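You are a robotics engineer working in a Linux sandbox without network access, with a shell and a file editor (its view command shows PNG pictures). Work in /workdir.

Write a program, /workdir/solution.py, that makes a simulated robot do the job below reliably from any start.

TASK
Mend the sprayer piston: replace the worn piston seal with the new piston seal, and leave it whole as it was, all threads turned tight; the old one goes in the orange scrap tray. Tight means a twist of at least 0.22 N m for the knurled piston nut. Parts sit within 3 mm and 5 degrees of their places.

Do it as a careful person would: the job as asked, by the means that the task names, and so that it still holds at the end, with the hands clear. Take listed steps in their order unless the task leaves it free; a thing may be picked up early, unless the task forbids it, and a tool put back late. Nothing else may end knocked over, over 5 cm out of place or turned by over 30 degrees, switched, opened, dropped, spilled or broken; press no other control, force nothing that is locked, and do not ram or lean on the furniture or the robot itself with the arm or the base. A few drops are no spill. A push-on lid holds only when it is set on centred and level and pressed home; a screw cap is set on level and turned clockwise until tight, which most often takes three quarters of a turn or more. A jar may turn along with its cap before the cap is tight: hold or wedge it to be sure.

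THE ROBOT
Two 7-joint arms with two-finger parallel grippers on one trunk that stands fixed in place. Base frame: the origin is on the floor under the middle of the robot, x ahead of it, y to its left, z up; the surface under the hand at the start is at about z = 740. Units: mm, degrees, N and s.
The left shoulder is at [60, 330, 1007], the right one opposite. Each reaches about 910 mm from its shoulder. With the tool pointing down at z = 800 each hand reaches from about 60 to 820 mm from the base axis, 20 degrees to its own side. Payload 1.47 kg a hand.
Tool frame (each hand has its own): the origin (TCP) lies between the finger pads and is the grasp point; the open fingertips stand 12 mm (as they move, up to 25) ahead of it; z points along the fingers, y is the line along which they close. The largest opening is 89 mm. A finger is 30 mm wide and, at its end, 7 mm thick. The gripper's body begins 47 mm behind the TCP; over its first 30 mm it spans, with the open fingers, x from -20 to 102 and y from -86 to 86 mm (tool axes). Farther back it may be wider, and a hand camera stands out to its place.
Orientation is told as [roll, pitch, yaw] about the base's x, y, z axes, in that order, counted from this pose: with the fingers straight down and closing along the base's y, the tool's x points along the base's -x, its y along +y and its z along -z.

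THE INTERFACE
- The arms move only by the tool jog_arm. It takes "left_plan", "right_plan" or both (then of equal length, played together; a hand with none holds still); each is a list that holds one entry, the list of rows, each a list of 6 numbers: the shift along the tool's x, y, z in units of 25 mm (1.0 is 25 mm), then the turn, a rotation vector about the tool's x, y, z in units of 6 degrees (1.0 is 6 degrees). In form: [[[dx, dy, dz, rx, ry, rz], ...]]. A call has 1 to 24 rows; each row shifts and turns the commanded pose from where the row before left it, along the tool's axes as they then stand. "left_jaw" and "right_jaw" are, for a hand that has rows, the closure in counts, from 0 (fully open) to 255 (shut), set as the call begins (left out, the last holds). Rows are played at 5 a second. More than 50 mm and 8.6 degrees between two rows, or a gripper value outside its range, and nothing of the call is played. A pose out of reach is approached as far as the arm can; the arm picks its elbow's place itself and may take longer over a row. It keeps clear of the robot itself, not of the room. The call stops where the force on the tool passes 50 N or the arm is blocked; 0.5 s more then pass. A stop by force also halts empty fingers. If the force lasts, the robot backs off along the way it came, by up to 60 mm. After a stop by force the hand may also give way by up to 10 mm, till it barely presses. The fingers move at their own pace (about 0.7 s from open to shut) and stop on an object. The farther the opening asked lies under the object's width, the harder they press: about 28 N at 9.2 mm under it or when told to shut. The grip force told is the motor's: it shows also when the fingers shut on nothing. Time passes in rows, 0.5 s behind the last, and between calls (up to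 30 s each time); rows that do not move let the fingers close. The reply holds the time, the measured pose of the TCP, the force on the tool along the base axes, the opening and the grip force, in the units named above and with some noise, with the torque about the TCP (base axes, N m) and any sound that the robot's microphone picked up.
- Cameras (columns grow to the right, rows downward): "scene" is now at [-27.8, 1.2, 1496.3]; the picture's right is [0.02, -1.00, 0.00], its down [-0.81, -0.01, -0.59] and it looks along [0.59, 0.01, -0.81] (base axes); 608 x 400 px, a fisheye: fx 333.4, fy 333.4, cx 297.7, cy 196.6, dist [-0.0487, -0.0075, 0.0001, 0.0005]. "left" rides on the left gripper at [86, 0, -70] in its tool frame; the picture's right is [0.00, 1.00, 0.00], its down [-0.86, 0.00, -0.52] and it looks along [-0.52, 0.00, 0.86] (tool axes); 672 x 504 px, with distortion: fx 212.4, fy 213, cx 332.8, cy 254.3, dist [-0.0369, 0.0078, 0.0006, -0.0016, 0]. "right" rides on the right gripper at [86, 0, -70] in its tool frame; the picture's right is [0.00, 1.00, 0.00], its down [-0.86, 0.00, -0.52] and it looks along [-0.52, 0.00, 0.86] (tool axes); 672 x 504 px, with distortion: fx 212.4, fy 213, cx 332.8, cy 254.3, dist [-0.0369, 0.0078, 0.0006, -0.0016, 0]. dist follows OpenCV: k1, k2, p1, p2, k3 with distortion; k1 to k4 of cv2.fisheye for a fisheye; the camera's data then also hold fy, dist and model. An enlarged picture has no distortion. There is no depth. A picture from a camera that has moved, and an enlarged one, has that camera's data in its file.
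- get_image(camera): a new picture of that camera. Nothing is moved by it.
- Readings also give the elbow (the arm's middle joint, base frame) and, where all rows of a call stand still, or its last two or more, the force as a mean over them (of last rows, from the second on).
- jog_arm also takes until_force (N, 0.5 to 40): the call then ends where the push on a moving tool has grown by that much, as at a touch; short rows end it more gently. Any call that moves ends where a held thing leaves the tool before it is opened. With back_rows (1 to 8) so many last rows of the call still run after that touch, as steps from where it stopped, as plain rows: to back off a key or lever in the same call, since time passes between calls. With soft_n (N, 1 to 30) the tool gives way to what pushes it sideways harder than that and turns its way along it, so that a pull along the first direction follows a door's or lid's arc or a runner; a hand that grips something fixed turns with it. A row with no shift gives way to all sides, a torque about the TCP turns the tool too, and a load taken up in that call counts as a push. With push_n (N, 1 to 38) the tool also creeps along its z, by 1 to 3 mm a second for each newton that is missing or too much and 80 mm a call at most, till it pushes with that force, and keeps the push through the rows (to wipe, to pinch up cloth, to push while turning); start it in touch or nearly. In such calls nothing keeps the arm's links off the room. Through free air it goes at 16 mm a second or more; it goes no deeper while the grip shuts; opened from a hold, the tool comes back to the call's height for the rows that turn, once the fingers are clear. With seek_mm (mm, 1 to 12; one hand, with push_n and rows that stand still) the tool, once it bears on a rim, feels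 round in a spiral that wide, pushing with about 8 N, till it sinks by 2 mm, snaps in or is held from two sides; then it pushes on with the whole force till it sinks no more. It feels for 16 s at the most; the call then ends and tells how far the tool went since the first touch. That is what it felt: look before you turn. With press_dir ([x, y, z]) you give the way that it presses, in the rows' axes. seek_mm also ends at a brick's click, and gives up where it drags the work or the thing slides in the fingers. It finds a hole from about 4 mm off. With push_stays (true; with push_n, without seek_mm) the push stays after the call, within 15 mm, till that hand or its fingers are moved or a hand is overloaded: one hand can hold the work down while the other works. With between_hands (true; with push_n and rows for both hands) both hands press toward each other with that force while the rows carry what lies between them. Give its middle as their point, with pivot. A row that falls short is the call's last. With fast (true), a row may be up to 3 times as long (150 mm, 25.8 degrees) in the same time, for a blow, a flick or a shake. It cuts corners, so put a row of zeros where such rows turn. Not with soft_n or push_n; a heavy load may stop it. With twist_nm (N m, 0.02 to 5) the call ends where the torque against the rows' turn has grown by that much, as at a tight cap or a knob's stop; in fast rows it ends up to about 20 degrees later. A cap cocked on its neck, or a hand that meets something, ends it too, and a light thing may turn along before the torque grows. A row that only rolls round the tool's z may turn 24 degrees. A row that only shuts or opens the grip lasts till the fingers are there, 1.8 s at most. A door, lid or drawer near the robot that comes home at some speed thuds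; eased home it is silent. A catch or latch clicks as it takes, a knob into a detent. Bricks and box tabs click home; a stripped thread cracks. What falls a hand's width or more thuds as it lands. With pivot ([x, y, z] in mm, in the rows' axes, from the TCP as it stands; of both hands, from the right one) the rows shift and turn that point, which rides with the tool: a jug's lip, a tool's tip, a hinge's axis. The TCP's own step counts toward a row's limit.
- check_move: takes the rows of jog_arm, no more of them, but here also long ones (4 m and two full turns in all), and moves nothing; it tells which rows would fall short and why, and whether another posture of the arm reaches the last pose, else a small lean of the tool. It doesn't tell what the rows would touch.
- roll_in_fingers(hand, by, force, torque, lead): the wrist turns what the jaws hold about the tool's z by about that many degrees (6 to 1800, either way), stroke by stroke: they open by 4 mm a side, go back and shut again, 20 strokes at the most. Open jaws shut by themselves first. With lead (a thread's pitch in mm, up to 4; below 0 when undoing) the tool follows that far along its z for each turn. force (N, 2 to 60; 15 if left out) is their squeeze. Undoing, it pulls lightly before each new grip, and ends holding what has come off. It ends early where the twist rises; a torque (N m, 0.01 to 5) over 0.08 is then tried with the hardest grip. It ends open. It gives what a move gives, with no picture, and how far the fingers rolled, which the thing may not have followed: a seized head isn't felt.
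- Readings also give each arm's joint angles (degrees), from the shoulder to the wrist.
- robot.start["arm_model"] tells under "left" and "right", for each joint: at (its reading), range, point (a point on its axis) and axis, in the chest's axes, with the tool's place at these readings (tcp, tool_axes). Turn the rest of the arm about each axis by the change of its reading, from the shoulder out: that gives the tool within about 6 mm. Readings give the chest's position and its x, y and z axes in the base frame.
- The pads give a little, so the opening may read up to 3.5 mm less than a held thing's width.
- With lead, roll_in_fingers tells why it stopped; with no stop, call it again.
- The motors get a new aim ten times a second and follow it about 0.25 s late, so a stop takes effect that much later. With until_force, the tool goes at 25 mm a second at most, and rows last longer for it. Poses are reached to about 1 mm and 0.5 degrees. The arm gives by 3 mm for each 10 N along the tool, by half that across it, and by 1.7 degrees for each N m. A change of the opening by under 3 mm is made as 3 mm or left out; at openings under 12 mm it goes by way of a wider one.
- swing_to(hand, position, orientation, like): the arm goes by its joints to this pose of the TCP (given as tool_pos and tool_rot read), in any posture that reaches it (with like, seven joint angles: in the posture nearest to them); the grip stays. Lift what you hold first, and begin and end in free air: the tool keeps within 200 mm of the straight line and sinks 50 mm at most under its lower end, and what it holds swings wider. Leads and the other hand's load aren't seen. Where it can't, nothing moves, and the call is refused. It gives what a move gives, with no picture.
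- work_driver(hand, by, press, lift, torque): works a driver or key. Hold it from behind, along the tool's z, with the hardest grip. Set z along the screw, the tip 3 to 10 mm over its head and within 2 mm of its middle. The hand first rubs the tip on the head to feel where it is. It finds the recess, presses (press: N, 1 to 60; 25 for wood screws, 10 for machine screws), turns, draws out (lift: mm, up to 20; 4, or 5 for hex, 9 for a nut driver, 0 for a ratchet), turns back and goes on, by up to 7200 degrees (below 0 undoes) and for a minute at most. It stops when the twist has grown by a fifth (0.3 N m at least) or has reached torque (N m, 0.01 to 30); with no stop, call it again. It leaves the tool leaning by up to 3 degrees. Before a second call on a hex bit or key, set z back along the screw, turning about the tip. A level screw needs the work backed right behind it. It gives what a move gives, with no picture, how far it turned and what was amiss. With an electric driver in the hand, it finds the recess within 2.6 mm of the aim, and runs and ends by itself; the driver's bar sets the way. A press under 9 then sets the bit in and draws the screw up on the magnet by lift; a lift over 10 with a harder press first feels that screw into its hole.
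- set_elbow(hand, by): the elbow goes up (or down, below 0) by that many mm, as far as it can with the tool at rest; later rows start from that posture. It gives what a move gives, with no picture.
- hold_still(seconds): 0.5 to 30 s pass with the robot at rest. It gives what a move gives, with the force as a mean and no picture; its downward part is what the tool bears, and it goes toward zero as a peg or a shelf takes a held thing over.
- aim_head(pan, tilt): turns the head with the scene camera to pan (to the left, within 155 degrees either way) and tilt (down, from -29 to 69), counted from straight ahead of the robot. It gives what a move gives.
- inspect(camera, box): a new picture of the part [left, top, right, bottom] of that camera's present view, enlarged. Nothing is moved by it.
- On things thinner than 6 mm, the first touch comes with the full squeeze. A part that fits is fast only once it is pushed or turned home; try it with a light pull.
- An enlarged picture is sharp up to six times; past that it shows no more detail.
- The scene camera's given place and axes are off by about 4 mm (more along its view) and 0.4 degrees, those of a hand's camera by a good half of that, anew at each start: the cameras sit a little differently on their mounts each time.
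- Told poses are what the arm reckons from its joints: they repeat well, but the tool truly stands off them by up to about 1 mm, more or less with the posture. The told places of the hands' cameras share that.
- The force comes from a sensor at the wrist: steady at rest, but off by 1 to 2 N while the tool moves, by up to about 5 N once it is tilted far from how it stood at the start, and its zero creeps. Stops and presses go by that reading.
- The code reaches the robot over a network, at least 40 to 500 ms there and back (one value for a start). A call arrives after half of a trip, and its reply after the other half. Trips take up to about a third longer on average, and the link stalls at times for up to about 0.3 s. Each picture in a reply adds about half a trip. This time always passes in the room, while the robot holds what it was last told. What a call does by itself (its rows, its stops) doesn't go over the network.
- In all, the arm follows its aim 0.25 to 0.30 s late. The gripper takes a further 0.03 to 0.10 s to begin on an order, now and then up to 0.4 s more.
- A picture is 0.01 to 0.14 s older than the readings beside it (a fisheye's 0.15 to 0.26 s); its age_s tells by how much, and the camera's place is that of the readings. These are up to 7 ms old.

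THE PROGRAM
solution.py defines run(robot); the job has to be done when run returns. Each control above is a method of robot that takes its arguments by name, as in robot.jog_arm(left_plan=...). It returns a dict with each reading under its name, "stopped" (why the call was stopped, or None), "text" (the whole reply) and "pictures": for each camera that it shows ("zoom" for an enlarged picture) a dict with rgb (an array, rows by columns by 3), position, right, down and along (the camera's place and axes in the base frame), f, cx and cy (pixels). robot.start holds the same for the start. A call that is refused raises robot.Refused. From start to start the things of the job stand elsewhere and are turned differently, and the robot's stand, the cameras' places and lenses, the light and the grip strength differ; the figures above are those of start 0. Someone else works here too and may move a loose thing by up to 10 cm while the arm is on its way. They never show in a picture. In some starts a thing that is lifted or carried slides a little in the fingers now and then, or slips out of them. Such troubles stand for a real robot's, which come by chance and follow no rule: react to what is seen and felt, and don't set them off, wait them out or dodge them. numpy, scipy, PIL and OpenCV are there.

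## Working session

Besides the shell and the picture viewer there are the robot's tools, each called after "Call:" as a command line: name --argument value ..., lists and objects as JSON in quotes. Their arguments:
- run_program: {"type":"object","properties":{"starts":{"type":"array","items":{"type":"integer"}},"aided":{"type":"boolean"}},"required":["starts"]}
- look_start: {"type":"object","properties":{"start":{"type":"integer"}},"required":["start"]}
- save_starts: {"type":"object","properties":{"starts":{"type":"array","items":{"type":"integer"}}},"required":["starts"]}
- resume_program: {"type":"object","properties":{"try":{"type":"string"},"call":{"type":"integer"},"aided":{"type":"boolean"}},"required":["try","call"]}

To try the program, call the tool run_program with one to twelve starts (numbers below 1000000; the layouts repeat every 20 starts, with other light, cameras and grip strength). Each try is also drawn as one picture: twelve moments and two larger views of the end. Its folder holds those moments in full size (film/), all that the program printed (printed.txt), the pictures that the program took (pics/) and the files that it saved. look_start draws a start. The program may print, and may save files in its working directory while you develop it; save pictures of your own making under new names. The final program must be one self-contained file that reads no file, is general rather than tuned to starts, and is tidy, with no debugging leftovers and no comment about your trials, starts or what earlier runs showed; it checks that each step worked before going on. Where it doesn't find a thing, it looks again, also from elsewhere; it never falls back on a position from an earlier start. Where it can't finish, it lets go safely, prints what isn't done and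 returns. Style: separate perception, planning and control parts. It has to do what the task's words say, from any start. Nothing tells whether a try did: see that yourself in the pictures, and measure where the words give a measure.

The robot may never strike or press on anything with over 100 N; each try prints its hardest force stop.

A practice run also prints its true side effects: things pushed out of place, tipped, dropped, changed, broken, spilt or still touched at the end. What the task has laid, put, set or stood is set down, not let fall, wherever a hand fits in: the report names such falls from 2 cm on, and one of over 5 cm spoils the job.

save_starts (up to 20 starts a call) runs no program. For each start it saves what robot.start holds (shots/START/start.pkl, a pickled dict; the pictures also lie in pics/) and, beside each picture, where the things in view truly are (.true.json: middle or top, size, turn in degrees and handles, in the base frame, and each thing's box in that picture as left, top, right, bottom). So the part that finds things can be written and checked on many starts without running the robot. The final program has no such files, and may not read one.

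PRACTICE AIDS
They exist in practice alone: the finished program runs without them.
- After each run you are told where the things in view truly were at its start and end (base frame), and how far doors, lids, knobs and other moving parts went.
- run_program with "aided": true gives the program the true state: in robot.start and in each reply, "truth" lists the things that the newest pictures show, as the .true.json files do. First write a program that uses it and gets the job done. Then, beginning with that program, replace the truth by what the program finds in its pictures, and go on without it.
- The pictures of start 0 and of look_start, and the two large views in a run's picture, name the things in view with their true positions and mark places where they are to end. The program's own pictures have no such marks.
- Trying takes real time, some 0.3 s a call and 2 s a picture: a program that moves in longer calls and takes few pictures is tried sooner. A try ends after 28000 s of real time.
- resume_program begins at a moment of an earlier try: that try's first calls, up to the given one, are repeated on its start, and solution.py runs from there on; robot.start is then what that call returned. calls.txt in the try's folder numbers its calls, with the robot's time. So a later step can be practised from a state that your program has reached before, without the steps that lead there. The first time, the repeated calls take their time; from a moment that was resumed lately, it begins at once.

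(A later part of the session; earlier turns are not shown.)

```bash
kill -- -$(cat /tmp/bash_jobs.1000/4136db7572c4/pid); sleep 2; free -m; cd /workdir; cat src/b_perception.py
```

```text
               total        used        free      shared  buff/cache   available
Mem:            3984         296        3777          13          68        3688
Swap:              0           0           0

# ---------------------------------------------------------------------------------------------
# Perception
# ---------------------------------------------------------------------------------------------

# Ranges of hue, saturation and brightness, once the table's grey is scaled to (1, 1, 1).
COLOURS = {
    "red": ((-25, 11), (0.25, 1.0), (0.3, 9.0)),
    "orange": ((10, 30), (0.3, 1.0), (0.55, 9.0)),
    "tan": ((13, 35), (0.3, 1.0), (0.2, 9.0)),
    "brass": ((35, 65), (0.3, 1.0), (0.2, 9.0)),
    "blue": ((195, 245), (0.25, 1.0), (0.15, 9.0)),
    "dark": ((-25, 335), (0.0, 1.0), (0.0, 0.62)),
    "grey": ((-25, 335), (0.0, 0.4), (0.0, 9.0)),
    "brown": ((-25, 40), (0.0, 1.0), (0.0, 0.8)),
}
CELL = 2.5


class View:
    """A picture with its camera. For a hand's camera, `tool_axes` and `gap` tell what the hand hides."""

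    def __init__(self, picture, tool_axes=None, gap=0.0, correction=0.0):
        self.picture = picture
        self.eye = np.asarray(picture["position"], float) + correction
        self.axes = np.array([picture["right"], picture["down"], picture["along"]], float)
        self.tool_axes, self.gap = tool_axes, gap
        rgb = np.asarray(picture["rgb"], np.float32)
        pixels = rgb[::4, ::4].reshape(-1, 3)
        brightest = pixels.max(axis=1)
        greys = pixels[(np.ptp(pixels, axis=1) < 0.25 * brightest) & (brightest > 55)]
        self.rgb = rgb / (np.median(greys, axis=0) if len(greys) else np.float32(128))
        self.hsv = cv2.cvtColor(cv2.GaussianBlur(self.rgb, (0, 0), 0.7), cv2.COLOR_RGB2HSV)
        self.tone = np.sqrt(self.rgb + np.float32(0.02))
        self.cache = {}

    def project(self, points):
        local = (points - self.eye) @ self.axes.T
        depth = np.maximum(local[..., 2], 1.0)
        a, b = local[..., 0] / depth, local[..., 1] / depth
        r2, k = a * a + b * b, self.picture.get("dist")
        if self.picture.get("model") == "fisheye":
            r = np.sqrt(r2) + 1e-9
            t = np.arctan(r)
            gain = t * np.polyval([k[3], k[2], k[1], k[0], 1], t * t) / r
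            a, b = a * gain, b * gain
        elif k is not None:
            gain = np.polyval([k[4], k[1], k[0], 1], np.minimum(r2, 5.0))
            a, b = (a * gain + 2 * k[2] * a * b + k[3] * (r2 + 2 * a * a),
                    b * gain + k[2] * (r2 + 2 * b * b) + 2 * k[3] * a * b)
        f = self.picture["f"]
        return np.stack([f * a + self.picture["cx"], self.picture.get("fy", f) * b + self.picture["cy"]], -1)

    def pixels_per_mm(self, place):
        return self.picture["f"] / np.linalg.norm(place - self.eye)

    def sees(self, points):
        """Which points are in the picture and not behind the hand or, if it has no gap, its load."""
        size = np.array(self.rgb.shape[1::-1])
        pixels = self.project(points)
        seen = np.all((pixels > 1) & (pixels < size - 2), axis=-1) & ((points - self.eye) @ self.axes[2] > 20)
        if self.tool_axes is not None:
            ray = (points - self.eye) @ self.tool_axes
            forward, sideways = -ray[..., 0] / ray[..., 2], np.abs(ray[..., 1] / ray[..., 2])
            past_fingers = (sideways > 0.9 * forward) | (sideways < self.gap / 200)
            seen &= (forward < 0.72) | (past_fingers & (forward < 1.2))
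            if not self.gap:
                seen &= (forward < 0.55) | (sideways > 0.3)
        return seen

    @staticmethod
    def read(image, pixels):
        """Bilinear samples of an image at any array of pixel positions."""
        flat = pixels.reshape(-1, 2).astype(np.float32)
        padded = np.pad(flat, ((0, 1024 - len(flat) % 1024), (0, 0))).reshape(-1, 1024, 2)
        values = cv2.remap(image, padded, None, cv2.INTER_LINEAR, borderMode=cv2.BORDER_REPLICATE)
        return values.reshape(-1, *image.shape[2:])[:len(flat)].reshape(pixels.shape[:-1] + image.shape[2:])

    def shows(self, colour, points):
        """How far each point has the colour, from 0 to 1. Chrome mirrors whatever is around it."""
        if colour == "chrome":
            return np.maximum(self.shows("grey", points), self.shows("brown", points))
        if colour not in self.cache:
            hue, saturation, value = cv2.split(self.hsv)
            channels = ((hue + 25) % 360 - 25, saturation, value)
            inside = [(c >= low) & (c <= high) for c, (low, high) in zip(channels, COLOURS[colour])]
            self.cache[colour] = np.all(inside, axis=0).astype(np.float32)
        return self.read(self.cache[colour], self.project(points))

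    def edge_strength(self, pixels, normals, blur):
        """How clearly an edge runs through each pixel across its normal, from 0 to 1."""
        blur = round(max(blur, 0.8), 1)
        if blur not in self.cache:
            dy, dx = np.gradient(cv2.GaussianBlur(self.tone, (0, 0), blur) * blur, axis=(0, 1))
            self.cache[blur] = np.dstack([(dx * dx).sum(2), (dx * dy).sum(2), (dy * dy).sum(2)])
        xx, xy, yy = np.moveaxis(self.read(self.cache[blur], pixels), -1, 0)
        u, v = normals[..., 0], normals[..., 1]
        across = np.maximum(u * u * xx + 2 * u * v * xy + v * v * yy, 0)
        along = np.maximum(xx + yy - across, 0)
        return np.tanh(np.maximum(np.sqrt(across) - np.sqrt(along), 0) / 0.05)


@dataclass
class Sighting:
    """Where a part was seen: the middle of its underside, its axis, and how well it fits."""
    place: np.ndarray
    axis: np.ndarray
    edges: float
    colour: float

    @property
    def score(self):
        """A part counts as fallen over only if that fits clearly better."""
        return self.edges * self.colour * (1.0 if is_upright(self.axis) else 0.85)


def trace(view, places, axes, step, arcs, ribs=()):
    """Points and tangents along arcs and ribs of a part, for any number of places and axes of it."""
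    rows = [(radius, height, np.radians(angle), False) for radius, height, start, end in arcs
            for angle in np.arange(start + step / 2, end, step)]
    rows += [(radius, height, np.radians(angle), True) for radius, angle, start, end in ribs
             for height in np.arange(start, end, step / 3)]
    radius, height, angle, is_rib = np.array(rows).T[..., None]
    to_eye = view.eye - places
    front = unit(to_eye - axes * np.sum(to_eye * axes, axis=-1, keepdims=True))
    side = np.cross(axes, front)
    places, axes, front, side = (v[..., None, :] for v in (places, axes, front, side))
    points = places + height * axes + radius * (np.cos(angle) * front + np.sin(angle) * side)
    return points, np.where(is_rib, axes, np.cos(angle) * side - np.sin(angle) * front)


def outline(view, shape, places, axes, step):
    """Pixels and normals of the edges that a part would show."""
    points, tangents = trace(view, places, axes, step, shape.edges, shape.ribs)
    pixels = view.project(points)
    along = unit(view.project(points + 0.5 * tangents) - pixels)
    return pixels, along[..., ::-1] * [1, -1]


def edge_score(view, shape, places, axes, slack):
    """The share of a part's edges that the picture shows within about `slack` mm."""
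    scale = view.pixels_per_mm(np.reshape(places, (-1, 3)).mean(axis=0))
    return view.edge_strength(*outline(view, shape, places, axes, 15), slack * scale).mean(axis=-1)


def colour_score(view, shape, places, axes):
    """The share of a part's patches that are in view and have their colours."""
    shares = []
    for colour, arc in shape.patches:
        points = trace(view, places, axes, 30, [arc])[0]
        shares.append((view.shows(colour, points) * view.sees(points)).mean(axis=-1))
    return np.mean(shares, axis=0)


def refine(view, shape, place, axis, rise, turn):
    """Snap a part onto its edges. It may shift sideways, and rise and turn by about as much as is given."""
    def pose(change):
        return place + change[:3], Rotation.from_rotvec(change[3:], degrees=True).apply(axis)

    def misfit(change):
        pixels = outline(view, shape, *pose(change), 6)[0]
        gaps = np.sum((pixels - found) * normals, axis=-1) / scale
        return np.concatenate([weights * gaps, 0.3 * change / play])

    scale, change = view.pixels_per_mm(place), np.zeros(6)
    play = np.maximum([5, 5, rise, turn, turn, turn], 0.01)
    smooth = cv2.GaussianBlur(view.tone, (0, 0), max(0.6, 0.2 * scale))
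    for reach in (1.5, 1.0, 0.7):
        pixels, normals = outline(view, shape, *pose(change), 6)
        steps = np.linspace(-1, 1, 41) * max(reach * scale, 1.5)
        profiles = view.read(smooth, pixels[:, None] + steps[:, None] * normals[:, None])
        slope = np.linalg.norm(np.gradient(profiles, steps / scale, axis=1), axis=-1)
        crest = (slope / (slope.max(axis=1, keepdims=True) + 1e-9)) ** 6
        found = pixels + normals * ((crest * steps).sum(axis=1) / (crest.sum(axis=1) + 1e-9))[:, None]
        weights = np.tanh((slope.max(axis=1) - slope.min(axis=1)) / 0.08)
        change = least_squares(misfit, change, loss="cauchy", f_scale=0.25, max_nfev=15).x
    place, axis = pose(change)
    return Sighting(place, axis, float(edge_score(view, shape, place, axis, 0.4)),
                    float(colour_score(view, shape, place, axis)))


def plain_cells(view, centre, reach):
    """Level cells around a centre, which of them are in view, and which are smooth and grey."""
    cells = centre + grid(span(reach, CELL), span(reach, CELL), [0])[:, :, 0]
    tone = view.read(cv2.GaussianBlur(view.tone, (0, 0), 1.2 * view.pixels_per_mm(centre)), view.project(cells))
    kernel = np.ones((3, 3), np.uint8)
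    rough = (cv2.dilate(tone, kernel) - cv2.erode(tone, kernel)).max(axis=-1)
    plain = (rough < 0.055) & (np.ptp(tone, axis=-1) < 0.1 * tone.max(axis=-1))
    return cells, view.sees(cells), plain


def leaning_axes(tilts):
    """Axes of the given tilts, all round."""
    return np.array([(np.sin(tilt) * np.cos(turn), np.sin(tilt) * np.sin(turn), np.cos(tilt))
                     for tilt in np.radians(tilts)
                     for turn in np.linspace(0, 2 * np.pi, 1 + int(23 * np.sin(tilt)), endpoint=False)])


def in_aspect(view, shape, places, axes):
    angle = np.degrees(np.arccos(np.clip(np.sum(unit(view.eye - places) * axes, axis=-1), -1, 1)))
    return (angle >= shape.aspect[0]) & (angle <= shape.aspect[1])


def best_pose(view, shape, middle, axes):
    """The place and the axis, out of those given, that fit best with a part's middle near a point."""
    nearby = middle + grid(span(4, 0.8), span(4, 0.8), [0]).reshape(-1, 1, 3)
    places, axes = np.broadcast_arrays(nearby - shape.height / 2 * axes, axes)
    fitting = in_aspect(view, shape, places, axes)
    best = edge_score(view, shape, places[fitting], axes[fitting], 0.6).argmax()
    return places[fitting][best], axes[fitting][best]


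def find(view, shape, centre, reach, tilts=(0,), play=0.0, allowed=None):
    """Clear sightings of a part level with a centre and within `reach` of it, the best first.

    Its height and tilt may be off by about `play`. `allowed` tells of places whether it can be there."""
    axes = leaning_axes(tilts)
    middles, likely, plain = plain_cells(view, centre + shape.height / 2 * UP, reach)
    likely &= ndimage.uniform_filter(1.0 - plain, 13) > 0.25
    if allowed:
        likely &= allowed(middles)
    scores = np.zeros(likely.shape)
    for axis in axes:
        places = middles - shape.height / 2 * axis
        fitting = likely & in_aspect(view, shape, places, axis)
        fitting[fitting] = colour_score(view, shape, places[fitting], axis) > 0.5
        if fitting.any():
            scores[fitting] = np.maximum(scores[fitting], edge_score(view, shape, places[fitting], axis, 1.2))
    peaks = (scores == ndimage.maximum_filter(scores, 11)) & (scores > 0.2)
    sightings = [refine(view, shape, *best_pose(view, shape, middle, axes), rise=play, turn=2 * play)
                 for middle in middles[peaks][np.argsort(-scores[peaks])[:4]]]
    clear = [s for s in sightings if s.edges > (0.4 if shape.ribs else 0.45) and s.colour > 0.6
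             and in_aspect(view, shape, s.place, s.axis)]
    return sorted(clear, key=lambda sighting: -sighting.score)


def find_loose(view, shape, centre, reach, fallen=None):
    """Sightings of a part that lies at the level of a centre, the best first, each placed as if it stood upright.

    `fallen` tells of places whether the nut may have fallen over there."""
    sightings = find(view, shape, centre, reach)
    if shape is NUT and fallen:
        for looks, tilts, rise in FALLEN_NUTS:
            sightings += find(view, looks, centre + rise * UP, reach, tilts, play=2, allowed=fallen)
    for sighting in sightings:
        sighting.place = sighting.place + (sighting.axis - UP) * shape.height / 2
    return sorted(sightings, key=lambda sighting: -sighting.score)


def find_held(view, shape, tcp, tool_axes, depth):
    """The sighting of a held part whose underside should lie `depth` ahead of the TCP."""
    offsets = grid(span(14.4, 1.2), span(4.8, 1.2), depth + span(10, 2), span(24, 8)).reshape(-1, 4)
    places = tcp + offsets[:, :3] @ tool_axes.T
    lean = np.radians(offsets[:, 3:])
    axes = np.sin(lean) * tool_axes[:, 0] - np.cos(lean) * tool_axes[:, 2]
    scores = edge_score(view, shape, places, axes, 0.7)
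    scores -= 0.002 * np.abs(offsets[:, 3]) + 0.004 * np.abs(offsets[:, 2] - depth)
    sightings = [refine(view, shape, places[i], axes[i], rise=4, turn=4) for i in np.argsort(-scores)[:3]]
    return max(sightings, key=lambda sighting: sighting.edges)


@dataclass
class Tray:
    centre: np.ndarray
    yaw: float
    score: float

    def margin(self, places):
        """How far inside the rim the places lie; below zero outside."""
        offset = np.asarray(places)[..., :2] - self.centre
        c, s = np.cos(np.radians(self.yaw)), np.sin(np.radians(self.yaw))
        local = np.abs(offset @ np.array([[c, -s], [s, c]]))
        return np.min(TRAY_HALF - local, axis=-1)


def find_tray(view, centre, reach):
    """The tray, if its outline fits something orange within about `reach` of a place on the table."""
    window, floor = grid(span(93, 3), span(93, 3)), centre[2]
    for half, yaw_step in ((reach + 90, 30), (105, 5)):
        cells = point(centre, floor + TRAY_RIM) + grid(span(half, 3), span(half, 3), [0])[:, :, 0]
        orange = ((2 * view.shows("orange", cells) - 1) * view.sees(cells)).astype(np.float32)
        foot_shift = (view.eye[:2] - centre[:2]) * TRAY_RIM / (view.eye[2] - floor)
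        trays = []
        for yaw in range(0, 180, yaw_step):
            rim = Tray(np.zeros(2), yaw, 0)
            margin = np.maximum(rim.margin(window), rim.margin(window - foot_shift) - 3)
            inside, around = margin > 1, (margin < -1) & (margin > -13)
            scores = cv2.filter2D(orange, -1, 0.6 * inside / inside.sum() - 0.4 * around / around.sum(),
                                  borderType=cv2.BORDER_CONSTANT)
            trays.append(Tray(cells.reshape(-1, 3)[scores.argmax(), :2], yaw, float(scores.max())))
        best = max(trays, key=lambda tray: tray.score)
        centre = best.centre
    return best if best.score > 0.6 else None


@dataclass
class Table:
    """Cells around the piston's foot, the bare room around each, and the height of what stands behind."""
    cells: np.ndarray
    room: np.ndarray
    backdrop: np.ndarray

    def at(self, layer, places):
        """The values of a layer at any places; beyond the map, those of its border."""
        index = np.round((places[..., :2] - self.cells[0, 0, :2]) / CELL).astype(int).clip(0, len(layer) - 1)
        return layer[index[..., 0], index[..., 1]]

    def is_open(self, place):
        """Whether a place is on the mapped table and in front of the backdrop."""
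        return distance(self.at(self.cells, place), place) < CELL and self.at(self.backdrop, place) == 0


def map_table(view, foot, tray):
    """Map the bare table. Anything broad behind the piston is taken to rise steeply from its edge."""
    cells, seen, plain = plain_cells(view, foot, 400)
    blots, count = ndimage.label(~plain)
    specks = ndimage.sum(~plain, blots, np.arange(count + 1)) * CELL ** 2 < 150
    room = ndimage.distance_transform_edt(np.pad(seen & (plain | specks[blots]), 1))[1:-1, 1:-1] * CELL
    patches = ndimage.label(room > 22)[0]
    beside = patches[(np.linalg.norm(cells - foot, axis=-1) < 160) & (cells[..., 0] < foot[0])]
    room *= np.isin(patches, beside[beside > 0])
    depth = ndimage.distance_transform_edt((room == 0) & (tray.margin(cells) < -22)) * CELL
    core = (depth > 85) & (cells[..., 0] > foot[0] + 75)
    broad = ndimage.distance_transform_edt(~core) * CELL < 40
    return Table(cells, room, 1.8 * depth * broad)


def is_bare(view, place):
    """Whether nothing lies on the table at a place."""
    cells, seen, plain = plain_cells(view, place, 40)
    return np.mean(seen & ~plain) < 0.08
```

```bash
cd /workdir; cat src/c_planning.py src/d_control.py
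```

```text
# ---------------------------------------------------------------------------------------------
# Planning
# ---------------------------------------------------------------------------------------------

SIGN = {"left": 1, "right": -1}
SHOULDER = {"left": np.array([60.0, 330.0]), "right": np.array([60.0, -330.0])}
NEAREST, FARTHEST = 235.0, 695.0     # reach from the shoulder with the fingers pointing down
STROKE = 270.0                       # the wrist's turn between two grips; a whole number of knurls
TRAVEL_Z = TABLE_Z + 190             # a held part passes over the piston at this height of the TCP
REST_Z = TABLE_Z + 360
TIP_AHEAD = 24.0                     # from the TCP to the tips of fingers that hold a part


def in_reach(side, place, slack=0.0):
    return NEAREST - slack <= distance(SHOULDER[side], place) <= FARTHEST + slack


def nearer_side(place):
    return min(SIGN, key=lambda side: distance(SHOULDER[side], place))


def resting_place(side):
    return point(SHOULDER[side] + [250, 0], REST_Z)


def bearing(side, place):
    offset = np.asarray(place[:2]) - SHOULDER[side]
    return float(np.degrees(np.arctan2(offset[1], offset[0])))


def easy_yaw(side, place):
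    """The yaw that keeps the wrist off its limit and the hand's camera on the robot's side."""
    return bearing(side, place) + 70 * SIGN[side]


def stroke_ends(side, place):
    """The lowest and the highest yaw of the wrist's stroke over a place."""
    middle = bearing(side, place) + 180 * SIGN[side]
    return middle - STROKE / 2, middle + STROKE / 2


def tool_axes(yaw, lean=0.0):
    """The axes of a tool that points down; a lean raises its camera's side."""
    return Rotation.from_euler("yz", [lean, yaw], degrees=True).as_matrix() @ np.diag([-1.0, 1.0, -1.0])


def grip_depth(shape):
    """From the TCP down to a held part's underside. Seals are held high, or the palm meets the rod."""
    return TIP_AHEAD + (7.6 if shape in (NEW_SEAL, WORN_SEAL) else 3.0)


def grip_point(shape, place, lean_axes=None):
    """Where the TCP is when the fingers hold a part that lies at a place."""
    along = -UP if lean_axes is None else lean_axes[:, 2]
    return place + shape.height / 2 * UP - (grip_depth(shape) - shape.height / 2) * along


def piston_posts(foot, built_to):
    """The piston, built up to a height, and its stand as upright posts: (x, y, radius, top)."""
    plate = foot[:2] + grid(*(span(half, 10) for half in PLATE_HALF)).reshape(-1, 2)
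    levels = ((35, BLOCK_TOP), (22, built_to), (10, STUD_TOP))
    return [(*cell, 4.0, foot[2] + PLATE_TOP) for cell in plate] \
        + [(*foot[:2], radius, foot[2] + top) for radius, top in levels]


def backdrop_posts(table):
    cells, heights = table.cells[::4, ::4], table.backdrop[::4, ::4]
    near = (heights > 0) & (heights < 300)
    return [(x, y, 5.0, z + height) for (x, y, z), height in zip(cells[near], heights[near])]


def tray_posts(tray, floor):
    cells = tray.centre + grid(span(75, 5), span(75, 5)).reshape(-1, 2)
    return [(*cell, 2.0, floor + TRAY_RIM) for cell in cells[np.abs(tray.margin(cells) + 1) < 3]]


def clearance(tcp, axes, opening, posts):
    """The least gap between the hand and the posts."""
    half = opening / 2
    # Boxes of the hand: least and greatest x, half width, and height of the underside over the TCP.
    boxes = np.array([(-15, 15, half + 9, -24), (-15, 15, half + 16, -10), (-18, 18, half + 28, 6),
                      (-20, 20, half + 42, 22), (-20, 105, 50, 47), (-45, 110, 50, 70),
                      (-60, 0, 28, 82)])[:, None]
    x, y, below = ((posts[:, [0, 1, 3]] - tcp) @ axes).T
    out_x = np.maximum(np.maximum(boxes[..., 0] - x, x - boxes[..., 1]), 0)
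    out_y = np.maximum(np.abs(y) - boxes[..., 2], 0)
    return float(np.where(boxes[..., 3] + below > 4, np.inf, np.hypot(out_x, out_y) - posts[:, 2]).min())


def angle_between(a, b, period=360):
    return abs((a - b + period / 2) % period - period / 2)


def usable_yaws(side, place):
    return easy_yaw(side, place) + SIGN[side] * np.arange(-40, 271, 5)


def crowding(tcp, axes, opening, posts):
    """The cost of coming near the posts."""
    gap = clearance(tcp, axes, opening, posts)
    return 15 - min(gap, 15) + 10 * max(2 - gap, 0)


def release_yaw(side, shape, place, posts, wish):
    """The yaw nearest to a wish at which the hand clears the posts as it sets a part down."""
    def cost(yaw):
        return 0.06 * abs(yaw - wish) + crowding(grip_point(shape, place), tool_axes(yaw), 2 * shape.radius + 14, posts)

    return min(usable_yaws(side, place), key=cost)


def top_yaw(axis):
    """The yaw at which the top of a fallen part points to the hand's camera; None if it lies on an end."""
    return np.degrees(np.arctan2(-axis[1], -axis[0])) if np.hypot(*axis[:2]) > 0.5 else None


def plan_grasp(side, shape, place, axis, opening, posts, blocked):
    """The yaw and lean for taking a loose part across its axis.

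    Close to the stand, the fingers may have to stop on its plate, or the hand to lean away from the piston."""
    def cost(yaw, lean, rise):
        axes = tool_axes(yaw, lean)
        total = 0.06 * abs(yaw - easy_yaw(side, place)) + 13 * (lean != 0) + 13 * (rise != 0)
        total += 15 * sum(angle_between(yaw, other[0], 180) < 30 and lean == other[1] for other in blocked)
        if top_yaw(axis) is not None:
            total += 4 * angle_between(yaw, top_yaw(axis), 180) + 40 * (angle_between(yaw, top_yaw(axis)) > 90)
        return total + crowding(grip_point(shape, place, axes) + rise * UP, axes, opening, posts)

    choices = [(yaw, lean, rise) for yaw in usable_yaws(side, place) for lean in (0, -15) for rise in (0, 10)]
    return min(choices, key=lambda choice: cost(*choice))[:2]


def leaning_yaw(side, place):
    """The yaw at which the hand can lean far while the arm keeps its posture."""
    return easy_yaw(side, place) + 65 * SIGN[side]


def parking_place(table, foot, sides, taken):
    """A bare place near the piston that the given arms reach with ease, away from what is taken."""
    cells, room = table.cells, table.room

    def away_from(place):
        return np.linalg.norm(cells[..., :2] - place[:2], axis=-1)

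    fit = (room >= 40) & (cells[..., 0] <= foot[0] + 20)
    cost = away_from(foot) + 4 * np.maximum(60 - room, 0) + 0.3 * away_from(SHOULDER[sides[0]])
    for side in sides:
        stretch = away_from(SHOULDER[side])
        fit &= (stretch >= NEAREST + 30) & (stretch <= FARTHEST - 15)
        cost += 2 * np.maximum(np.abs(stretch - (NEAREST + FARTHEST) / 2) - 130, 0)
    for place, gap in taken:
        fit &= away_from(place) >= gap
    if not fit.any():
        raise Unfinished("there is no room on the table to set a part down")
    return cells[fit][cost[fit].argmin()]


def tray_spot(side, tray):
    """The place in the tray for an arm to lay a seal at: its middle, or up to 15 mm nearer if need be."""
    to_shoulder = SHOULDER[side] - tray.centre
    return tray.centre + unit(to_shoulder) * np.clip(np.linalg.norm(to_shoulder) - FARTHEST + 5, 0, 15)


# ---------------------------------------------------------------------------------------------
# Control
# ---------------------------------------------------------------------------------------------

EASY_JOINTS = [25.0, -40.0, -18.0, 130.0, -12.0, 90.0, -120.0]
STILL = [0.0] * 6
CAMERA_PLAY = 6.0                    # how far a hand's camera may be off before its error is known
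LOAD_BOX = [250, 205, 420, 375]      # where a hand's picture shows what it holds
BELOW_BOX = [250, 145, 420, 315]     # and what lies on the table below it


class Slipped(Exception):
    """The held part has left the fingers."""


def turn_between(axes, other):
    """The rotation vector, in the first axes, that takes them to the other ones."""
    return Rotation.from_matrix(axes.T @ other).as_rotvec(degrees=True).round(8)


class Arm:
    """One arm, with its fingers pointing down or leaning. Rows are relative, so it keeps track of its aim."""

    def __init__(self, robot, side):
        self.robot, self.side = robot, side
        self.reading = robot.start
        self.jaw = 0
        self.load = None                 # the shape of the part that it carries
        self.camera_errors = []          # seen less true places of held parts, in the tool's axes
        camera = robot.start["pictures"][side]
        self.camera_axes = np.array([camera["right"], camera["down"], camera["along"]]) @ self.axes
        self.camera_place = (np.array(camera["position"]) - self.position) @ self.axes
        self.resync()

    def read(self, name):
        return np.array(self.reading[f"{self.side}_{name}"], float)

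    @property
    def position(self):
        return self.read("tool_pos")

    @property
    def axes(self):
        return Rotation.from_euler("xyz", self.read("tool_rot"), degrees=True).as_matrix() @ tool_axes(0)

    @property
    def opening(self):
        return float(self.read("gripper_width"))

    @property
    def twist(self):
        return float(self.read("torque")[2])

    @property
    def camera_error(self):
        return np.median(self.camera_errors or [np.zeros(3)], axis=0)

    def resync(self):
        """Take the measured pose as the aim. The last joint tells which turn the yaw is on."""
        self.aim, self.aim_axes = self.position, self.axes
        rough = bearing(self.side, self.aim) + SIGN[self.side] * (self.read("joint angles")[6] + 180)
        _, pitch, yaw = self.read("tool_rot")
        self.yaw, self.lean = rough + (yaw - rough + 180) % 360 - 180, pitch if abs(pitch) > 4 else 0.0

    def set_opening(self, opening):
        """Set the opening that the fingers go to as the next move begins."""
        self.jaw = int(np.clip(round((88.8 - opening) / 0.35), 0, 255))

    def rows_to(self, position, yaw=None, lean=None, step=45.0, turn=8.0):
        """Rows that square the tool up and then take the aim along a straight line to a pose."""
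        start = np.array([self.yaw, self.lean])
        end = np.array([self.yaw if yaw is None else yaw, self.lean if lean is None else lean])
        stray = turn_between(self.aim_axes, tool_axes(*start))
        count = int(np.ceil(np.linalg.norm(stray) / 8 - 0.002))
        rows = [[0, 0, 0, *(stray / count / 6)] for _ in range(count)]
        shift = position - self.aim
        count = max(1, int(np.ceil(max(np.linalg.norm(shift) / step, np.linalg.norm(end - start) / turn))))
        poses = [tool_axes(*angles) for angles in np.linspace(start, end, count + 1)]
        rows += [[*(shift @ a / count / 25), *(turn_between(a, b) / 6)] for a, b in zip(poses, poses[1:])]
        self.aim, self.aim_axes, (self.yaw, self.lean) = np.array(position, float), poses[-1], end
        return rows

    def play(self, rows, **limits):
        """Play rows and tell whether they ran to their end."""
        for first in range(0, len(rows), 24):
            plan = [[[float(value) for value in row] for row in rows[first:first + 24]]]
            self.reading = self.robot.jog_arm(**{f"{self.side}_plan": plan, f"{self.side}_jaw": self.jaw}, **limits)
            if self.reading["stopped"]:
                self.resync()
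                break
        if self.load and not self.holds(self.load):
            self.load = None
            raise Slipped
        return not self.reading["stopped"]

    def holds(self, shape):
        left = "left the tool" in (self.reading["stopped"] or "")
        return abs(self.opening - 2 * shape.radius + 0.5) < 3.5 and not left

    def move(self, position, yaw=None, lean=None, rows=()):
        """Go through free air, after any rows that lead up to it."""
        rows = [*rows, *self.rows_to(position, yaw, lean)]
        yaw, lean = self.yaw, self.lean
        if not self.play(rows) or np.linalg.norm(self.position - position) > 5:
            self.resync()
            if not self.play(self.rows_to(position, yaw, lean, step=20), until_force=15) \
                    or np.linalg.norm(self.position - position) > 5:
                self.resync()
                raise Unfinished(f"the {self.side} hand cannot get to {np.round(position)}")

    def travel(self, place, yaw, lean=0.0, height=TRAVEL_Z):
        """Go up, over the piston's top, to above a place."""
        rows = self.rows_to(point(self.aim, TRAVEL_Z)) + [STILL] if self.aim[2] < TRAVEL_Z - 1 else []
        self.move(point(place, height), yaw, lean, rows)

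    def feel(self, position, force=5.0, step=4.0):
        """Go slowly toward a position and tell whether something was touched on the way."""
        return not self.play(self.rows_to(position, step=step), until_force=force)

    def settle(self, position):
        """Take out what the arm is off its aim by."""
        for _ in range(3):
            self.resync()
            upright = np.hypot(*self.read("tool_rot")[:2]) < 0.35
            if upright and distance(self.aim, position) < 0.5 and abs(self.aim[2] - position[2]) < 1.2:
                break
            self.play(self.rows_to(position) + [STILL])

    def grip(self, shape):
        """Shut the fingers on a part and tell whether they found its width."""
        self.set_opening(2 * shape.radius - 12)
        self.play([STILL] * 4)
        return self.holds(shape)

    def release(self, opening):
        self.load = None
        self.set_opening(opening)
        self.play([STILL] * 3)

    def screw(self, axis, yaw, press=0.0, **limits):
        """Turn what the fingers hold to a yaw, following the thread; the fingers shut first."""
        self.set_opening(2 * NUT.radius - 12)
        rows = [STILL] * 2 + self.rows_to(point(axis, self.aim[2] - press))
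        rows += self.rows_to(self.aim + UP * PITCH * (yaw - self.yaw) / 360, yaw, turn=23)
        return self.play(rows, **limits)

    def wind_back(self, yaw):
        """Open the fingers a little and roll the wrist to a yaw."""
        self.set_opening(2 * NUT.radius + 15)
        self.play([STILL] * 2 + self.rows_to(self.aim, yaw, turn=23))

    def comes_along(self):
        """Pull lightly on what the fingers hold and tell whether it rises."""
        start, height, force = self.aim, self.position[2], self.read("force")[2]
        self.play(self.rows_to(start + 3 * UP, step=1.5) + [STILL] * 2)
        if self.position[2] - height > 1.8 and self.read("force")[2] - force > -4.5:
            return True
        self.play(self.rows_to(start))
        return False

    def wring(self):
        """Turn a seated nut on by small steps until the pads have ridden over two of its flats.

        Returns the twist that was reached at three of the steps at least."""
        zero, twists = self.twist, []
        self.grip(NUT)
        for _ in range(26):
            self.play(self.rows_to(self.aim, self.yaw - 2.5) + [STILL] * 3)
            twists.append(self.twist - zero)
        return sorted(twists)[-3]

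    def swing_home(self):
        """Swing to the resting place, in the posture that the job is done in. Tells whether it could."""
        place = resting_place(self.side)
        try:
            self.reading = self.robot.swing_to(hand=self.side, position=place.tolist(), like=EASY_JOINTS,
                                               orientation=[0, 0, easy_yaw(self.side, place)])
        except self.robot.Refused:
            return False
        self.resync()
        return True

    def rest(self):
        """Go out of the head camera's sight of the work."""
        place = resting_place(self.side)
        self.travel(place, easy_yaw(self.side, place), height=REST_Z)
        self.swing_home()

    def unwind(self):
        """Go to rest from whichever posture the arm stands in."""
        if self.aim[2] < REST_Z - 40:
            self.move(point(self.aim, REST_Z - 40))
        if not self.swing_home():
            self.rest()

    def view_of(self, picture):
        """A picture of the hand's camera as a view, and the TCP's place in it."""
        axes = np.array([picture["right"], picture["down"], picture["along"]]).T @ self.camera_axes
        tcp = np.array(picture["position"]) - axes @ self.camera_place
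        return View(picture, axes, 0.0 if self.load else self.opening, -axes @ self.camera_error), tcp

    def look(self):
        return self.view_of(self.robot.get_image(camera=self.side)["pictures"][self.side])[0]

    def look_closely(self, box):
        return self.view_of(self.robot.inspect(camera=self.side, box=box)["pictures"]["zoom"])

    def look_at_load(self, play):
        """Where the held part's underside is in the tool's axes, if it sits squarely and within `play` of its depth."""
        view, tcp = self.look_closely(LOAD_BOX)
        sighting = find_held(view, self.load, tcp, view.tool_axes, grip_depth(self.load))
        offset = (sighting.place - tcp) @ view.tool_axes
        play += 0 if self.camera_errors else CAMERA_PLAY
        square = -sighting.axis @ view.tool_axes[:, 2] > np.cos(np.radians(2.5))
        if sighting.edges > 0.6 and square and abs(offset[0]) < 6 + play and abs(offset[2] - grip_depth(self.load)) < play:
            return offset
        return None

    def note_camera_error(self, true_offset):
        """Learn how the camera sits from a held part whose place in the fingers is known."""
        offset = self.look_at_load(play=4)
        if offset is not None:
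            self.camera_errors.append(offset - true_offset + self.camera_error)
```

```bash
cd /workdir; cat src/e_job.py
```

```text
# ---------------------------------------------------------------------------------------------
# The job
# ---------------------------------------------------------------------------------------------

TRIES = 10
TIGHT = 0.22                   # N m
WORK_AREA = np.array([540.0, 0.0, TABLE_Z])


@dataclass(eq=False)
class Part:
    shape: Shape
    seat: float                # the height of its underside on the whole piston, over the table
    level: float = None        # that height as it is now, while the part is on the rod
    place: np.ndarray = None   # where it was last known to lie, while it is neither on the rod nor held
    axis: tuple = (0.0, 0.0, 1.0)
    fell: bool = False         # it has slipped out of the fingers, and so may have turned over
    misses: tuple = ()         # places at which it seemed to lie and a closer look did not show it


class Repair:
    def __init__(self, robot):
        self.robot = robot
        self.arms = {side: Arm(robot, side) for side in SIGN}
        self.active = None     # the arm that is out over the table
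        self.fitter = None     # the arm that works on the piston
        self.foot = None       # where the piston's axis meets the table
        self.tray = None
        self.table = None
        self.spoilt = []       # places that turned out not to be bare
        self.worn, self.new = Part(WORN_SEAL, SEAL_SEAT, SEAL_SEAT), Part(NEW_SEAL, SEAL_SEAT)
        heights = np.cumsum([SEAL_SEAT + NEW_SEAL.height] + [shape.height for shape in PACKING])
        self.packing = [Part(shape, seat, seat) for shape, seat in zip(PACKING, heights)]
        self.nut = Part(NUT, NUT_SEAT, NUT_SEAT)
        self.parts = [self.worn, self.new, *self.packing, self.nut]

    def steps(self):
        """What is to be done, in order: (words, action, arguments)."""
        return [("find the piston, the new seal and the tray", self.survey, ()),
                ("take the nut off", self.set_aside, (self.nut,)),
                *[(f"take the {part.shape.name} off", self.set_aside, (part,)) for part in self.packing[::-1]],
                ("lay the worn seal in the scrap tray", self.scrap, (self.worn,)),
                *[(f"put the {part.shape.name} on", self.fit, (part,)) for part in [self.new, *self.packing]],
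                ("start the nut on its thread", self.fit, (self.nut,)),
                ("turn the nut tight", self.tighten, ()),
                ("check the finished piston", self.check_piston, ()),
                ("check that the worn seal is still in the tray", self.check_scrap, ())]

    # --- Looking -------------------------------------------------------------------------------

    def use(self, side):
        """The arm of a side, with the other one out of its way."""
        if self.active and self.active.side != side:
            self.active.rest()
        self.active = self.arms.get(side)
        return self.active

    def head_views(self):
        """Views of the work from the head, with the arms out of the way."""
        self.use(None)
        for pan, tilt in ((0, 52), (22, 50), (-22, 50), (0, 40)):
            self.robot.aim_head(pan=pan, tilt=tilt)
            yield View(self.robot.inspect(camera="scene", box=[145, 95, 455, 325])["pictures"]["zoom"])

    def search_views(self, last_place):
        """Views in which to look for a thing: from over its last place, from the head, from all round."""
        if last_place is not None and self.active and in_reach(self.active.side, last_place):
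            self.active.travel(last_place, easy_yaw(self.active.side, last_place))
            yield self.active.look()
        yield next(self.head_views())
        for offset, turn in (((0, 0), 120), ((-60, 170), 0), ((-60, -170), 0), ((-170, 0), 110)):
            place = self.foot[:2] + offset
            side = self.fitter.side if in_reach(self.fitter.side, place) else nearer_side(place)
            if in_reach(side, place):
                self.use(side).travel(place, easy_yaw(side, place) + SIGN[side] * turn)
                yield self.active.look()
        yield from self.head_views()

    def was_clear(self, places):
        """Which places held nothing at first, but for the stand and the tray."""
        return (self.table.at(self.table.room, places) > 0) | (self.tray.margin(places) > -30) \
            | (np.linalg.norm(places[..., :2] - self.foot[:2], axis=-1) < 110)

    def support(self, place):
        """How high over the table a part lies at a place: in the tray, on the stand's plate, or on neither."""
        on_plate = np.all(np.abs(place[:2] - self.foot[:2]) < PLATE_HALF)
        return TRAY_FLOOR if self.tray.margin(place) > 10 else PLATE_TOP * on_plate

    def locate(self, view, part, centre, reach):
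        """Note where and how a view shows a loose part. Tells whether it does."""
        def believable(place):
            others = [other.place for other in self.parts if other is not part and other.place is not None]
            return (distance(place, self.foot) > 35 and self.table.is_open(place)
                    and any(in_reach(side, place, slack=20) for side in SIGN)
                    and all(distance(place, other) > 20 for other in others)
                    and sum(distance(place, miss) < 20 for miss in part.misses) < 2)

        fallen = self.was_clear if part.fell else None
        for sighting in find_loose(view, part.shape, point(centre, self.foot[2]), reach, fallen):
            ray = view.eye - sighting.place - part.shape.height / 2 * UP
            place = sighting.place + ray / ray[2] * self.support(sighting.place)
            if believable(place):
                part.place, part.axis = place, sighting.axis
                return True
        return False

    def search(self, part):
        if not any(self.locate(view, part, self.foot, 380) for view in self.search_views(part.place)):
            raise Unfinished(f"the {part.shape.name} is nowhere to be seen within reach")

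    def search_tray(self):
        for view in self.search_views(self.tray and self.tray.centre):
            tray = find_tray(view, self.foot, 380)
            if tray:
                self.tray = tray
                return
        raise Unfinished("the scrap tray is nowhere to be seen")

    def survey(self):
        for arm in self.arms.values():
            arm.unwind()
        for view in self.head_views():
            for sighting in find(view, PISTON, WORK_AREA, 380)[:1]:
                if in_reach(nearer_side(sighting.place), sighting.place) and self.measure_piston(sighting.place):
                    view.eye += self.foot - sighting.place
                    self.tray = find_tray(view, self.foot, 380)
                    if self.tray is None:
                        self.search_tray()
                    self.table = map_table(view, self.foot, self.tray)
                    if not self.locate(view, self.new, self.foot, 380):
                        self.search(self.new)
                    return
            self.use(None)
        raise Unfinished("the piston is nowhere to be seen within reach")

    def measure_piston(self, guess):
        """Find the axis from two opposite looks, in which the camera's error cancels, and feel the top."""
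        arm = self.fitter = self.use("left" if in_reach("left", guess) else "right")
        arm.set_opening(60)
        places = []
        for turn in (0, 180):
            arm.travel(places[0] if places else guess, easy_yaw(arm.side, guess) + SIGN[arm.side] * turn,
                       height=TRAVEL_Z + 15)
            places += [sighting.place for sighting in find(arm.look(), PISTON, guess, 40)[:1]]
        if len(places) < 2:
            return False
        self.foot = np.mean(places, axis=0)
        top = self.feel_nut_top()
        if top is None or abs(top - NUT_TOP - TABLE_Z) > 12:
            return False
        self.foot[2] = top - NUT_TOP
        return True

    def feel_nut_top(self):
        """The height of the nut's top, felt with the shut fingers, or None."""
        arm = self.fitter
        arm.set_opening(0)
        arm.move(self.foot + (NUT_TOP + TIP_AHEAD + 17) * UP, easy_yaw(arm.side, self.foot))
        touched = arm.feel(self.foot + (NUT_TOP + TIP_AHEAD - 14) * UP, force=3, step=2)
        top = arm.position[2] - TIP_AHEAD
        arm.move(point(self.foot, TRAVEL_Z))
        return top if touched else None

    # --- Moving loose parts --------------------------------------------------------------------

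    def posts(self, without):
        """What the hand has to keep clear of, but for one part."""
        built_to = max([SEAL_SEAT] + [part.level + part.shape.height for part in self.parts if part.level])
        loose = [(*part.place[:2], part.shape.radius, part.place[2] + part.shape.height)
                 for part in self.parts if part is not without and part.place is not None]
        return np.array(piston_posts(self.foot, built_to) + tray_posts(self.tray, self.foot[2]) + loose
                        + backdrop_posts(self.table))

    def approach(self, arm, part, blocked):
        """Bring the open hand over a loose part. Tells whether it still lies as the grasp was planned."""
        expected, opening = part.place, 2 * part.shape.radius + 18
        arm.set_opening(opening)
        arm.travel(expected, *plan_grasp(arm.side, part.shape, expected, part.axis, opening, self.posts(part), blocked))
        if arm.feel(point(grip_point(part.shape, expected, arm.aim_axes), self.foot[2] + 115), step=5):
            blocked.append((arm.yaw, arm.lean))
            return False
        seen_closely = part.fell and self.locate(arm.look_closely(BELOW_BOX)[0], part, expected, 25)
        if not seen_closely and not self.locate(arm.look(), part, expected, 120):
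            blocked.append((arm.yaw, arm.lean))
            part.misses += (expected,)
            self.search(part)
            return False
        across = top_yaw(part.axis) is None or angle_between(arm.yaw, top_yaw(part.axis), 180) < 15
        return across and distance(part.place, expected) < 12

    def pick(self, part, side):
        """Pick a loose part up, right way up, with the hand of a side if that reaches it."""
        blocked = []
        for _ in range(2 * TRIES):
            arm = self.use(side if in_reach(side, part.place) else nearer_side(part.place))
            if not self.approach(arm, part, blocked):
                continue
            goal, opening = grip_point(part.shape, part.place, arm.aim_axes), arm.opening
            arm.move(point(goal, arm.aim[2]))
            if arm.feel(goal, step=5):
                if arm.position[2] - TIP_AHEAD > self.foot[2] + PLATE_TOP + (6 if arm.lean else 2.5):
                    blocked.append((arm.yaw, arm.lean))
                    continue
                arm.move(arm.aim + 1.5 * UP)
            if not arm.grip(part.shape):
                blocked.append((arm.yaw, arm.lean))
                arm.release(opening)
                continue
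            arm.load, part.place, part.misses = part.shape, None, ()
            if is_upright(part.axis):
                return
            self.turn_up(arm, part, (side, arm.side))
            blocked = []
        raise Unfinished(f"the {part.shape.name} could not be picked up")

    def turn_up(self, arm, part, sides):
        """Set a part that had fallen over down nearer to upright, or else turned round for the next grasp."""
        top = part.axis @ arm.aim_axes
        if top[0] > -0.4:
            self.park(arm, part, sides, lean=45)
        else:
            self.park(arm, part, sides, wish=easy_yaw(arm.side, self.foot))
            part.axis = arm.aim_axes @ top

    def lay_down(self, arm, part, place, lean=0.0):
        """Lower the held part from above a place until it rests there, and let go. Tells whether it did."""
        goal = grip_point(part.shape, place)
        if lean:
            arm.move(arm.aim, lean=lean)
        arm.move(point(place, self.foot[2] + 85))
        touched = arm.feel(goal + 12 * UP, step=5) or arm.feel(goal - 8 * UP, force=4, step=2)
        rests = touched and arm.position[2] < goal[2] + 9.5
        if rests:
            arm.release(2 * part.shape.radius + 12)
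            part.place, part.axis = np.array(place), UP
        if lean:
            arm.travel(place, arm.yaw)
        return rests

    def park(self, arm, part, sides, lean=0.0, wish=None):
        """Set the held part down on bare table where the arms of `sides` reach it."""
        for _ in range(TRIES):
            taken = [(other.place, 85) for other in self.parts if other.place is not None]
            taken += [(self.foot, 180 if lean else 135), (self.tray.centre, 120)]
            place = parking_place(self.table, self.foot, sides, taken + [(place, 50) for place in self.spoilt])
            yaw = release_yaw(arm.side, part.shape, place, self.posts(part), arm.yaw if wish is None else wish)
            arm.travel(place, leaning_yaw(arm.side, place) if lean else yaw)
            if is_bare(arm.look(), place) and self.lay_down(arm, part, place, lean):
                return
            self.spoilt.append(place)
        raise Unfinished(f"no bare place was found for the {part.shape.name}")

    def take(self, part, side):
        """Get a part into the hand of a side, by way of the table if only the other one reaches it."""
        for _ in range(TRIES):
            if self.arms[side].load:
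                return self.arms[side]
            if self.active and self.active.load:
                self.park(self.active, part, (side, self.active.side))
            elif part.level:
                self.take_off(part)
            else:
                self.pick(part, side)
        raise Unfinished(f"the {side} hand cannot get hold of the {part.shape.name}")

    def carry(self, part, attempt):
        """Repeat an attempt at moving a part until it works, finding the part again if it slips out."""
        for _ in range(TRIES):
            try:
                if attempt():
                    return
            except Slipped:
                self.find_dropped(part)
        raise Unfinished(f"the {part.shape.name} could not be put in its place")

    def find_dropped(self, part):
        below = point(self.active.position, self.foot[2])
        self.active.release(62)
        part.fell = True
        part.level = self.feel_on_rod(part) if distance(below, self.foot) < 100 else None
        if not part.level:
            part.place = below
            self.search(part)

    def feel_on_rod(self, part):
        """The level at which the fingers find a dropped part on the rod, seated or caught higher up, or None."""
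        arm = self.use(self.fitter.side)
        arm.set_opening(62)
        arm.travel(self.foot, easy_yaw(arm.side, self.foot))
        levels = [NUT_ON_STUD] if part is self.nut else [*np.arange(SHANK_TOP - 4, part.seat, -9), part.seat]
        for level in levels:
            if arm.feel(self.over_rod(part, level), step=5):
                break
            found = arm.grip(part.shape)
            arm.release(62)
            if found:
                return level if part is self.nut else max(level - 4, part.seat)
        return None

    def set_aside(self, part):
        def attempt():
            self.park(self.take(part, self.fitter.side), part, (self.fitter.side,))
            return True

        self.carry(part, attempt)

    def tray_side(self):
        for side in (self.fitter.side, nearer_side(self.tray.centre)):
            if in_reach(side, tray_spot(side, self.tray)):
                return side
        raise Unfinished("the scrap tray is out of reach")

    def scrap(self, part):
        def attempt():
            arm = self.take(part, self.tray_side())
            place = point(tray_spot(arm.side, self.tray), self.foot[2] + TRAY_FLOOR)
            arm.travel(place, release_yaw(arm.side, part.shape, place, self.posts(part), arm.yaw))
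            tray = find_tray(arm.look(), point(place, self.foot[2]), 120)
            if tray is None:
                self.park(arm, part, (arm.side,))
                self.search_tray()
                return False
            self.tray = tray
            return distance(tray_spot(arm.side, tray), place) < 10 \
                and self.lay_down(arm, part, place) and self.lies_in_tray(part)

        self.carry(part, attempt)

    def lies_in_tray(self, part):
        arm = self.use(self.tray_side())
        place = point(tray_spot(arm.side, self.tray), self.foot[2])
        arm.set_opening(56)
        arm.travel(place, easy_yaw(arm.side, place))
        view = arm.look()
        self.tray = find_tray(view, place, 120) or self.tray
        if not self.locate(view, part, place, 120):
            self.search(part)
        return self.tray.margin(part.place) > 15

    def check_scrap(self):
        if not self.lies_in_tray(self.worn):
            self.scrap(self.worn)

    # --- Work on the piston --------------------------------------------------------------------

    def over_rod(self, part, level):
        """Where the TCP is when a part is held on the axis with its underside at a level."""
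        return grip_point(part.shape, self.foot + level * UP)

    def take_off(self, part):
        """Lift the topmost part off the rod."""
        arm = self.use(self.fitter.side)
        low, high = stroke_ends(arm.side, self.foot)
        arm.set_opening(60)
        arm.travel(self.foot, low if part is self.nut else easy_yaw(arm.side, self.foot))
        if arm.feel(self.over_rod(part, part.level), step=5):
            raise Unfinished(f"the hand cannot get down to the {part.shape.name}")
        arm.settle(self.over_rod(part, part.level))
        if not arm.grip(part.shape):
            raise Unfinished(f"the {part.shape.name} is not where it belongs on the rod")
        if part is self.nut:
            self.unscrew(low, high)
        offset = (self.foot + part.level * UP - arm.position) @ arm.axes
        arm.load = part.shape
        if arm.feel(self.over_rod(part, STUD_TOP + 6), force=25, step=5):
            arm.release(60)
            return
        seated, part.level = part.level == part.seat, None
        arm.move(point(self.foot, TRAVEL_Z))
        if seated and part is not self.nut:
            arm.note_camera_error(offset)

    def unscrew(self, low, high):
        """Turn the nut until it comes along with a light pull. It ends in the fingers."""
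        arm = self.fitter
        arm.aim = self.over_rod(self.nut, self.nut.level)
        for _ in range(16):
            if not arm.screw(self.foot, high) or not arm.holds(NUT):
                raise Unfinished("the nut does not turn")
            if arm.aim[2] > self.over_rod(self.nut, NUT_ON_STUD - 2)[2] and arm.comes_along():
                self.nut.level = NUT_ON_STUD
                return
            arm.wind_back(low)
        raise Unfinished("the nut does not come off")

    def fit(self, part):
        """Put a part on the rod. How it sits in the fingers is checked after the pick and again over the rod."""
        def attempt():
            arm = self.take(part, self.fitter.side)
            arm.move(point(arm.aim, max(arm.aim[2], self.foot[2] + 85)))
            offset, yaw = arm.look_at_load(play=3), easy_yaw(arm.side, self.foot)
            if offset is not None:
                arm.travel(self.foot - tool_axes(yaw) @ offset, yaw)
                offset = arm.look_at_load(play=7)
            if offset is not None and (self.start_nut(offset) if part is self.nut else self.slide_on(part, offset)):
                return True
            self.park(arm, part, (arm.side,))
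            return False

        self.carry(part, attempt)

    def slide_on(self, part, offset):
        """Slide the held ring, whose underside is at `offset` in the hand, down to its seat."""
        arm = self.fitter
        base = self.foot - arm.aim_axes @ offset        # the TCP for a ring on the axis, at table height
        play = 2.5 + max(grip_depth(part.shape) - offset[2] - 3, 0)     # fingers that reach past it stop early
        arm.move(base + (STUD_TOP + 8) * UP)
        if arm.feel(base + (SHANK_TOP + 7) * UP, force=6):
            return False
        arm.settle(base + (SHANK_TOP + 7) * UP)
        arm.feel(base + (part.seat - 4) * UP, force=8)
        if arm.position[2] - base[2] > part.seat + play:
            arm.play([STILL] * 4, push_n=10, seek_mm=4)
            arm.resync()
        if not -2.5 < arm.position[2] - base[2] - part.seat < play:
            arm.feel(point(arm.aim, base[2] + STUD_TOP + 6), force=25, step=5)
            return False
        arm.release(60)
        part.level = part.seat
        return True

    def start_nut(self, offset):
        """Set the held nut on the stud and turn it until a light pull no longer lifts it."""
        arm = self.fitter
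        base = self.foot - arm.aim_axes @ offset
        arm.move(base + (STUD_TOP + 4) * UP)
        arm.settle(base + (STUD_TOP + 4) * UP)
        arm.feel(base + (STUD_TOP - 10) * UP, force=4, step=1.5)
        if arm.position[2] - base[2] > NUT_ON_STUD + 1.5:
            arm.play([STILL] * 4, push_n=6, seek_mm=3)
            arm.resync()
        if abs(arm.position[2] - base[2] - NUT_ON_STUD + 1) > 2.5:
            return False
        arm.release(52)
        self.nut.level = NUT_ON_STUD
        low, high = stroke_ends(arm.side, self.foot)
        arm.wind_back(high)
        arm.settle(self.over_rod(self.nut, NUT_ON_STUD))
        arm.aim = self.over_rod(self.nut, NUT_ON_STUD)
        for stroke in range(5):
            arm.screw(self.foot, low, press=0.6)
            if stroke >= 1:
                if not arm.comes_along():
                    return True
                arm.play(arm.rows_to(self.over_rod(self.nut, NUT_ON_STUD - 1)))
            arm.wind_back(high)
        raise Unfinished("the nut does not take on the thread")

    def tighten(self):
        """Run the nut down until the twist rises, then wring it until it has borne more than enough."""
        arm = self.fitter
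        low, high = stroke_ends(arm.side, self.foot)
        lowest, seated = self.over_rod(self.nut, NUT_SEAT + 1)[2], False
        for _ in range(20):
            arm.wind_back(high)
            arm.play(arm.rows_to(point(self.foot, max(arm.aim[2], lowest))))
            if not seated:
                seated = not arm.screw(self.foot, low, twist_nm=0.15)
                continue
            twist = arm.wring()
            if twist > 1.2 * TIGHT:
                arm.release(60)
                print(f"The nut has borne a twist of {twist:.2f} N m.")
                return
            seated = False
        raise Unfinished("the nut does not get tight")

    def check_piston(self):
        arm = self.fitter
        arm.travel(self.foot, easy_yaw(arm.side, self.foot), height=TRAVEL_Z + 15)
        if not find(arm.look(), PISTON, self.foot, 5):
            raise Unfinished("the piston does not look whole")
        top = self.feel_nut_top()
        if top is None or abs(top - self.foot[2] - NUT_TOP) > 1.5:
            raise Unfinished("the nut does not sit at its height")

    def clear_away(self):
        """Set down whatever is still held, let go, and take the hands away."""
        arm = self.active
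        if arm is None:
            return
        try:
            if arm.load:
                self.park(arm, Part(arm.load, seat=0), (arm.side,))
        except (Unfinished, Slipped, self.robot.Refused) as trouble:
            print(f"The held part could not be set down: {trouble}")
        if not arm.load:
            arm.release(max(arm.opening, 56))
        arm.rest()


def run(robot):
    repair = Repair(robot)
    steps = repair.steps()
    try:
        while steps:
            _, action, arguments = steps[0]
            action(*arguments)
            steps.pop(0)
        print("The piston is whole on its new seal, the nut is tight and the worn seal is in the scrap tray.")
    except (Unfinished, robot.Refused) as trouble:
        print(f"Stopped: {trouble}. Not done: {'; '.join(words for words, _, _ in steps)}.")
    try:
        repair.clear_away()
    except (Unfinished, Slipped, robot.Refused) as trouble:
        print(f"The hands are not clear: {trouble}.")
```

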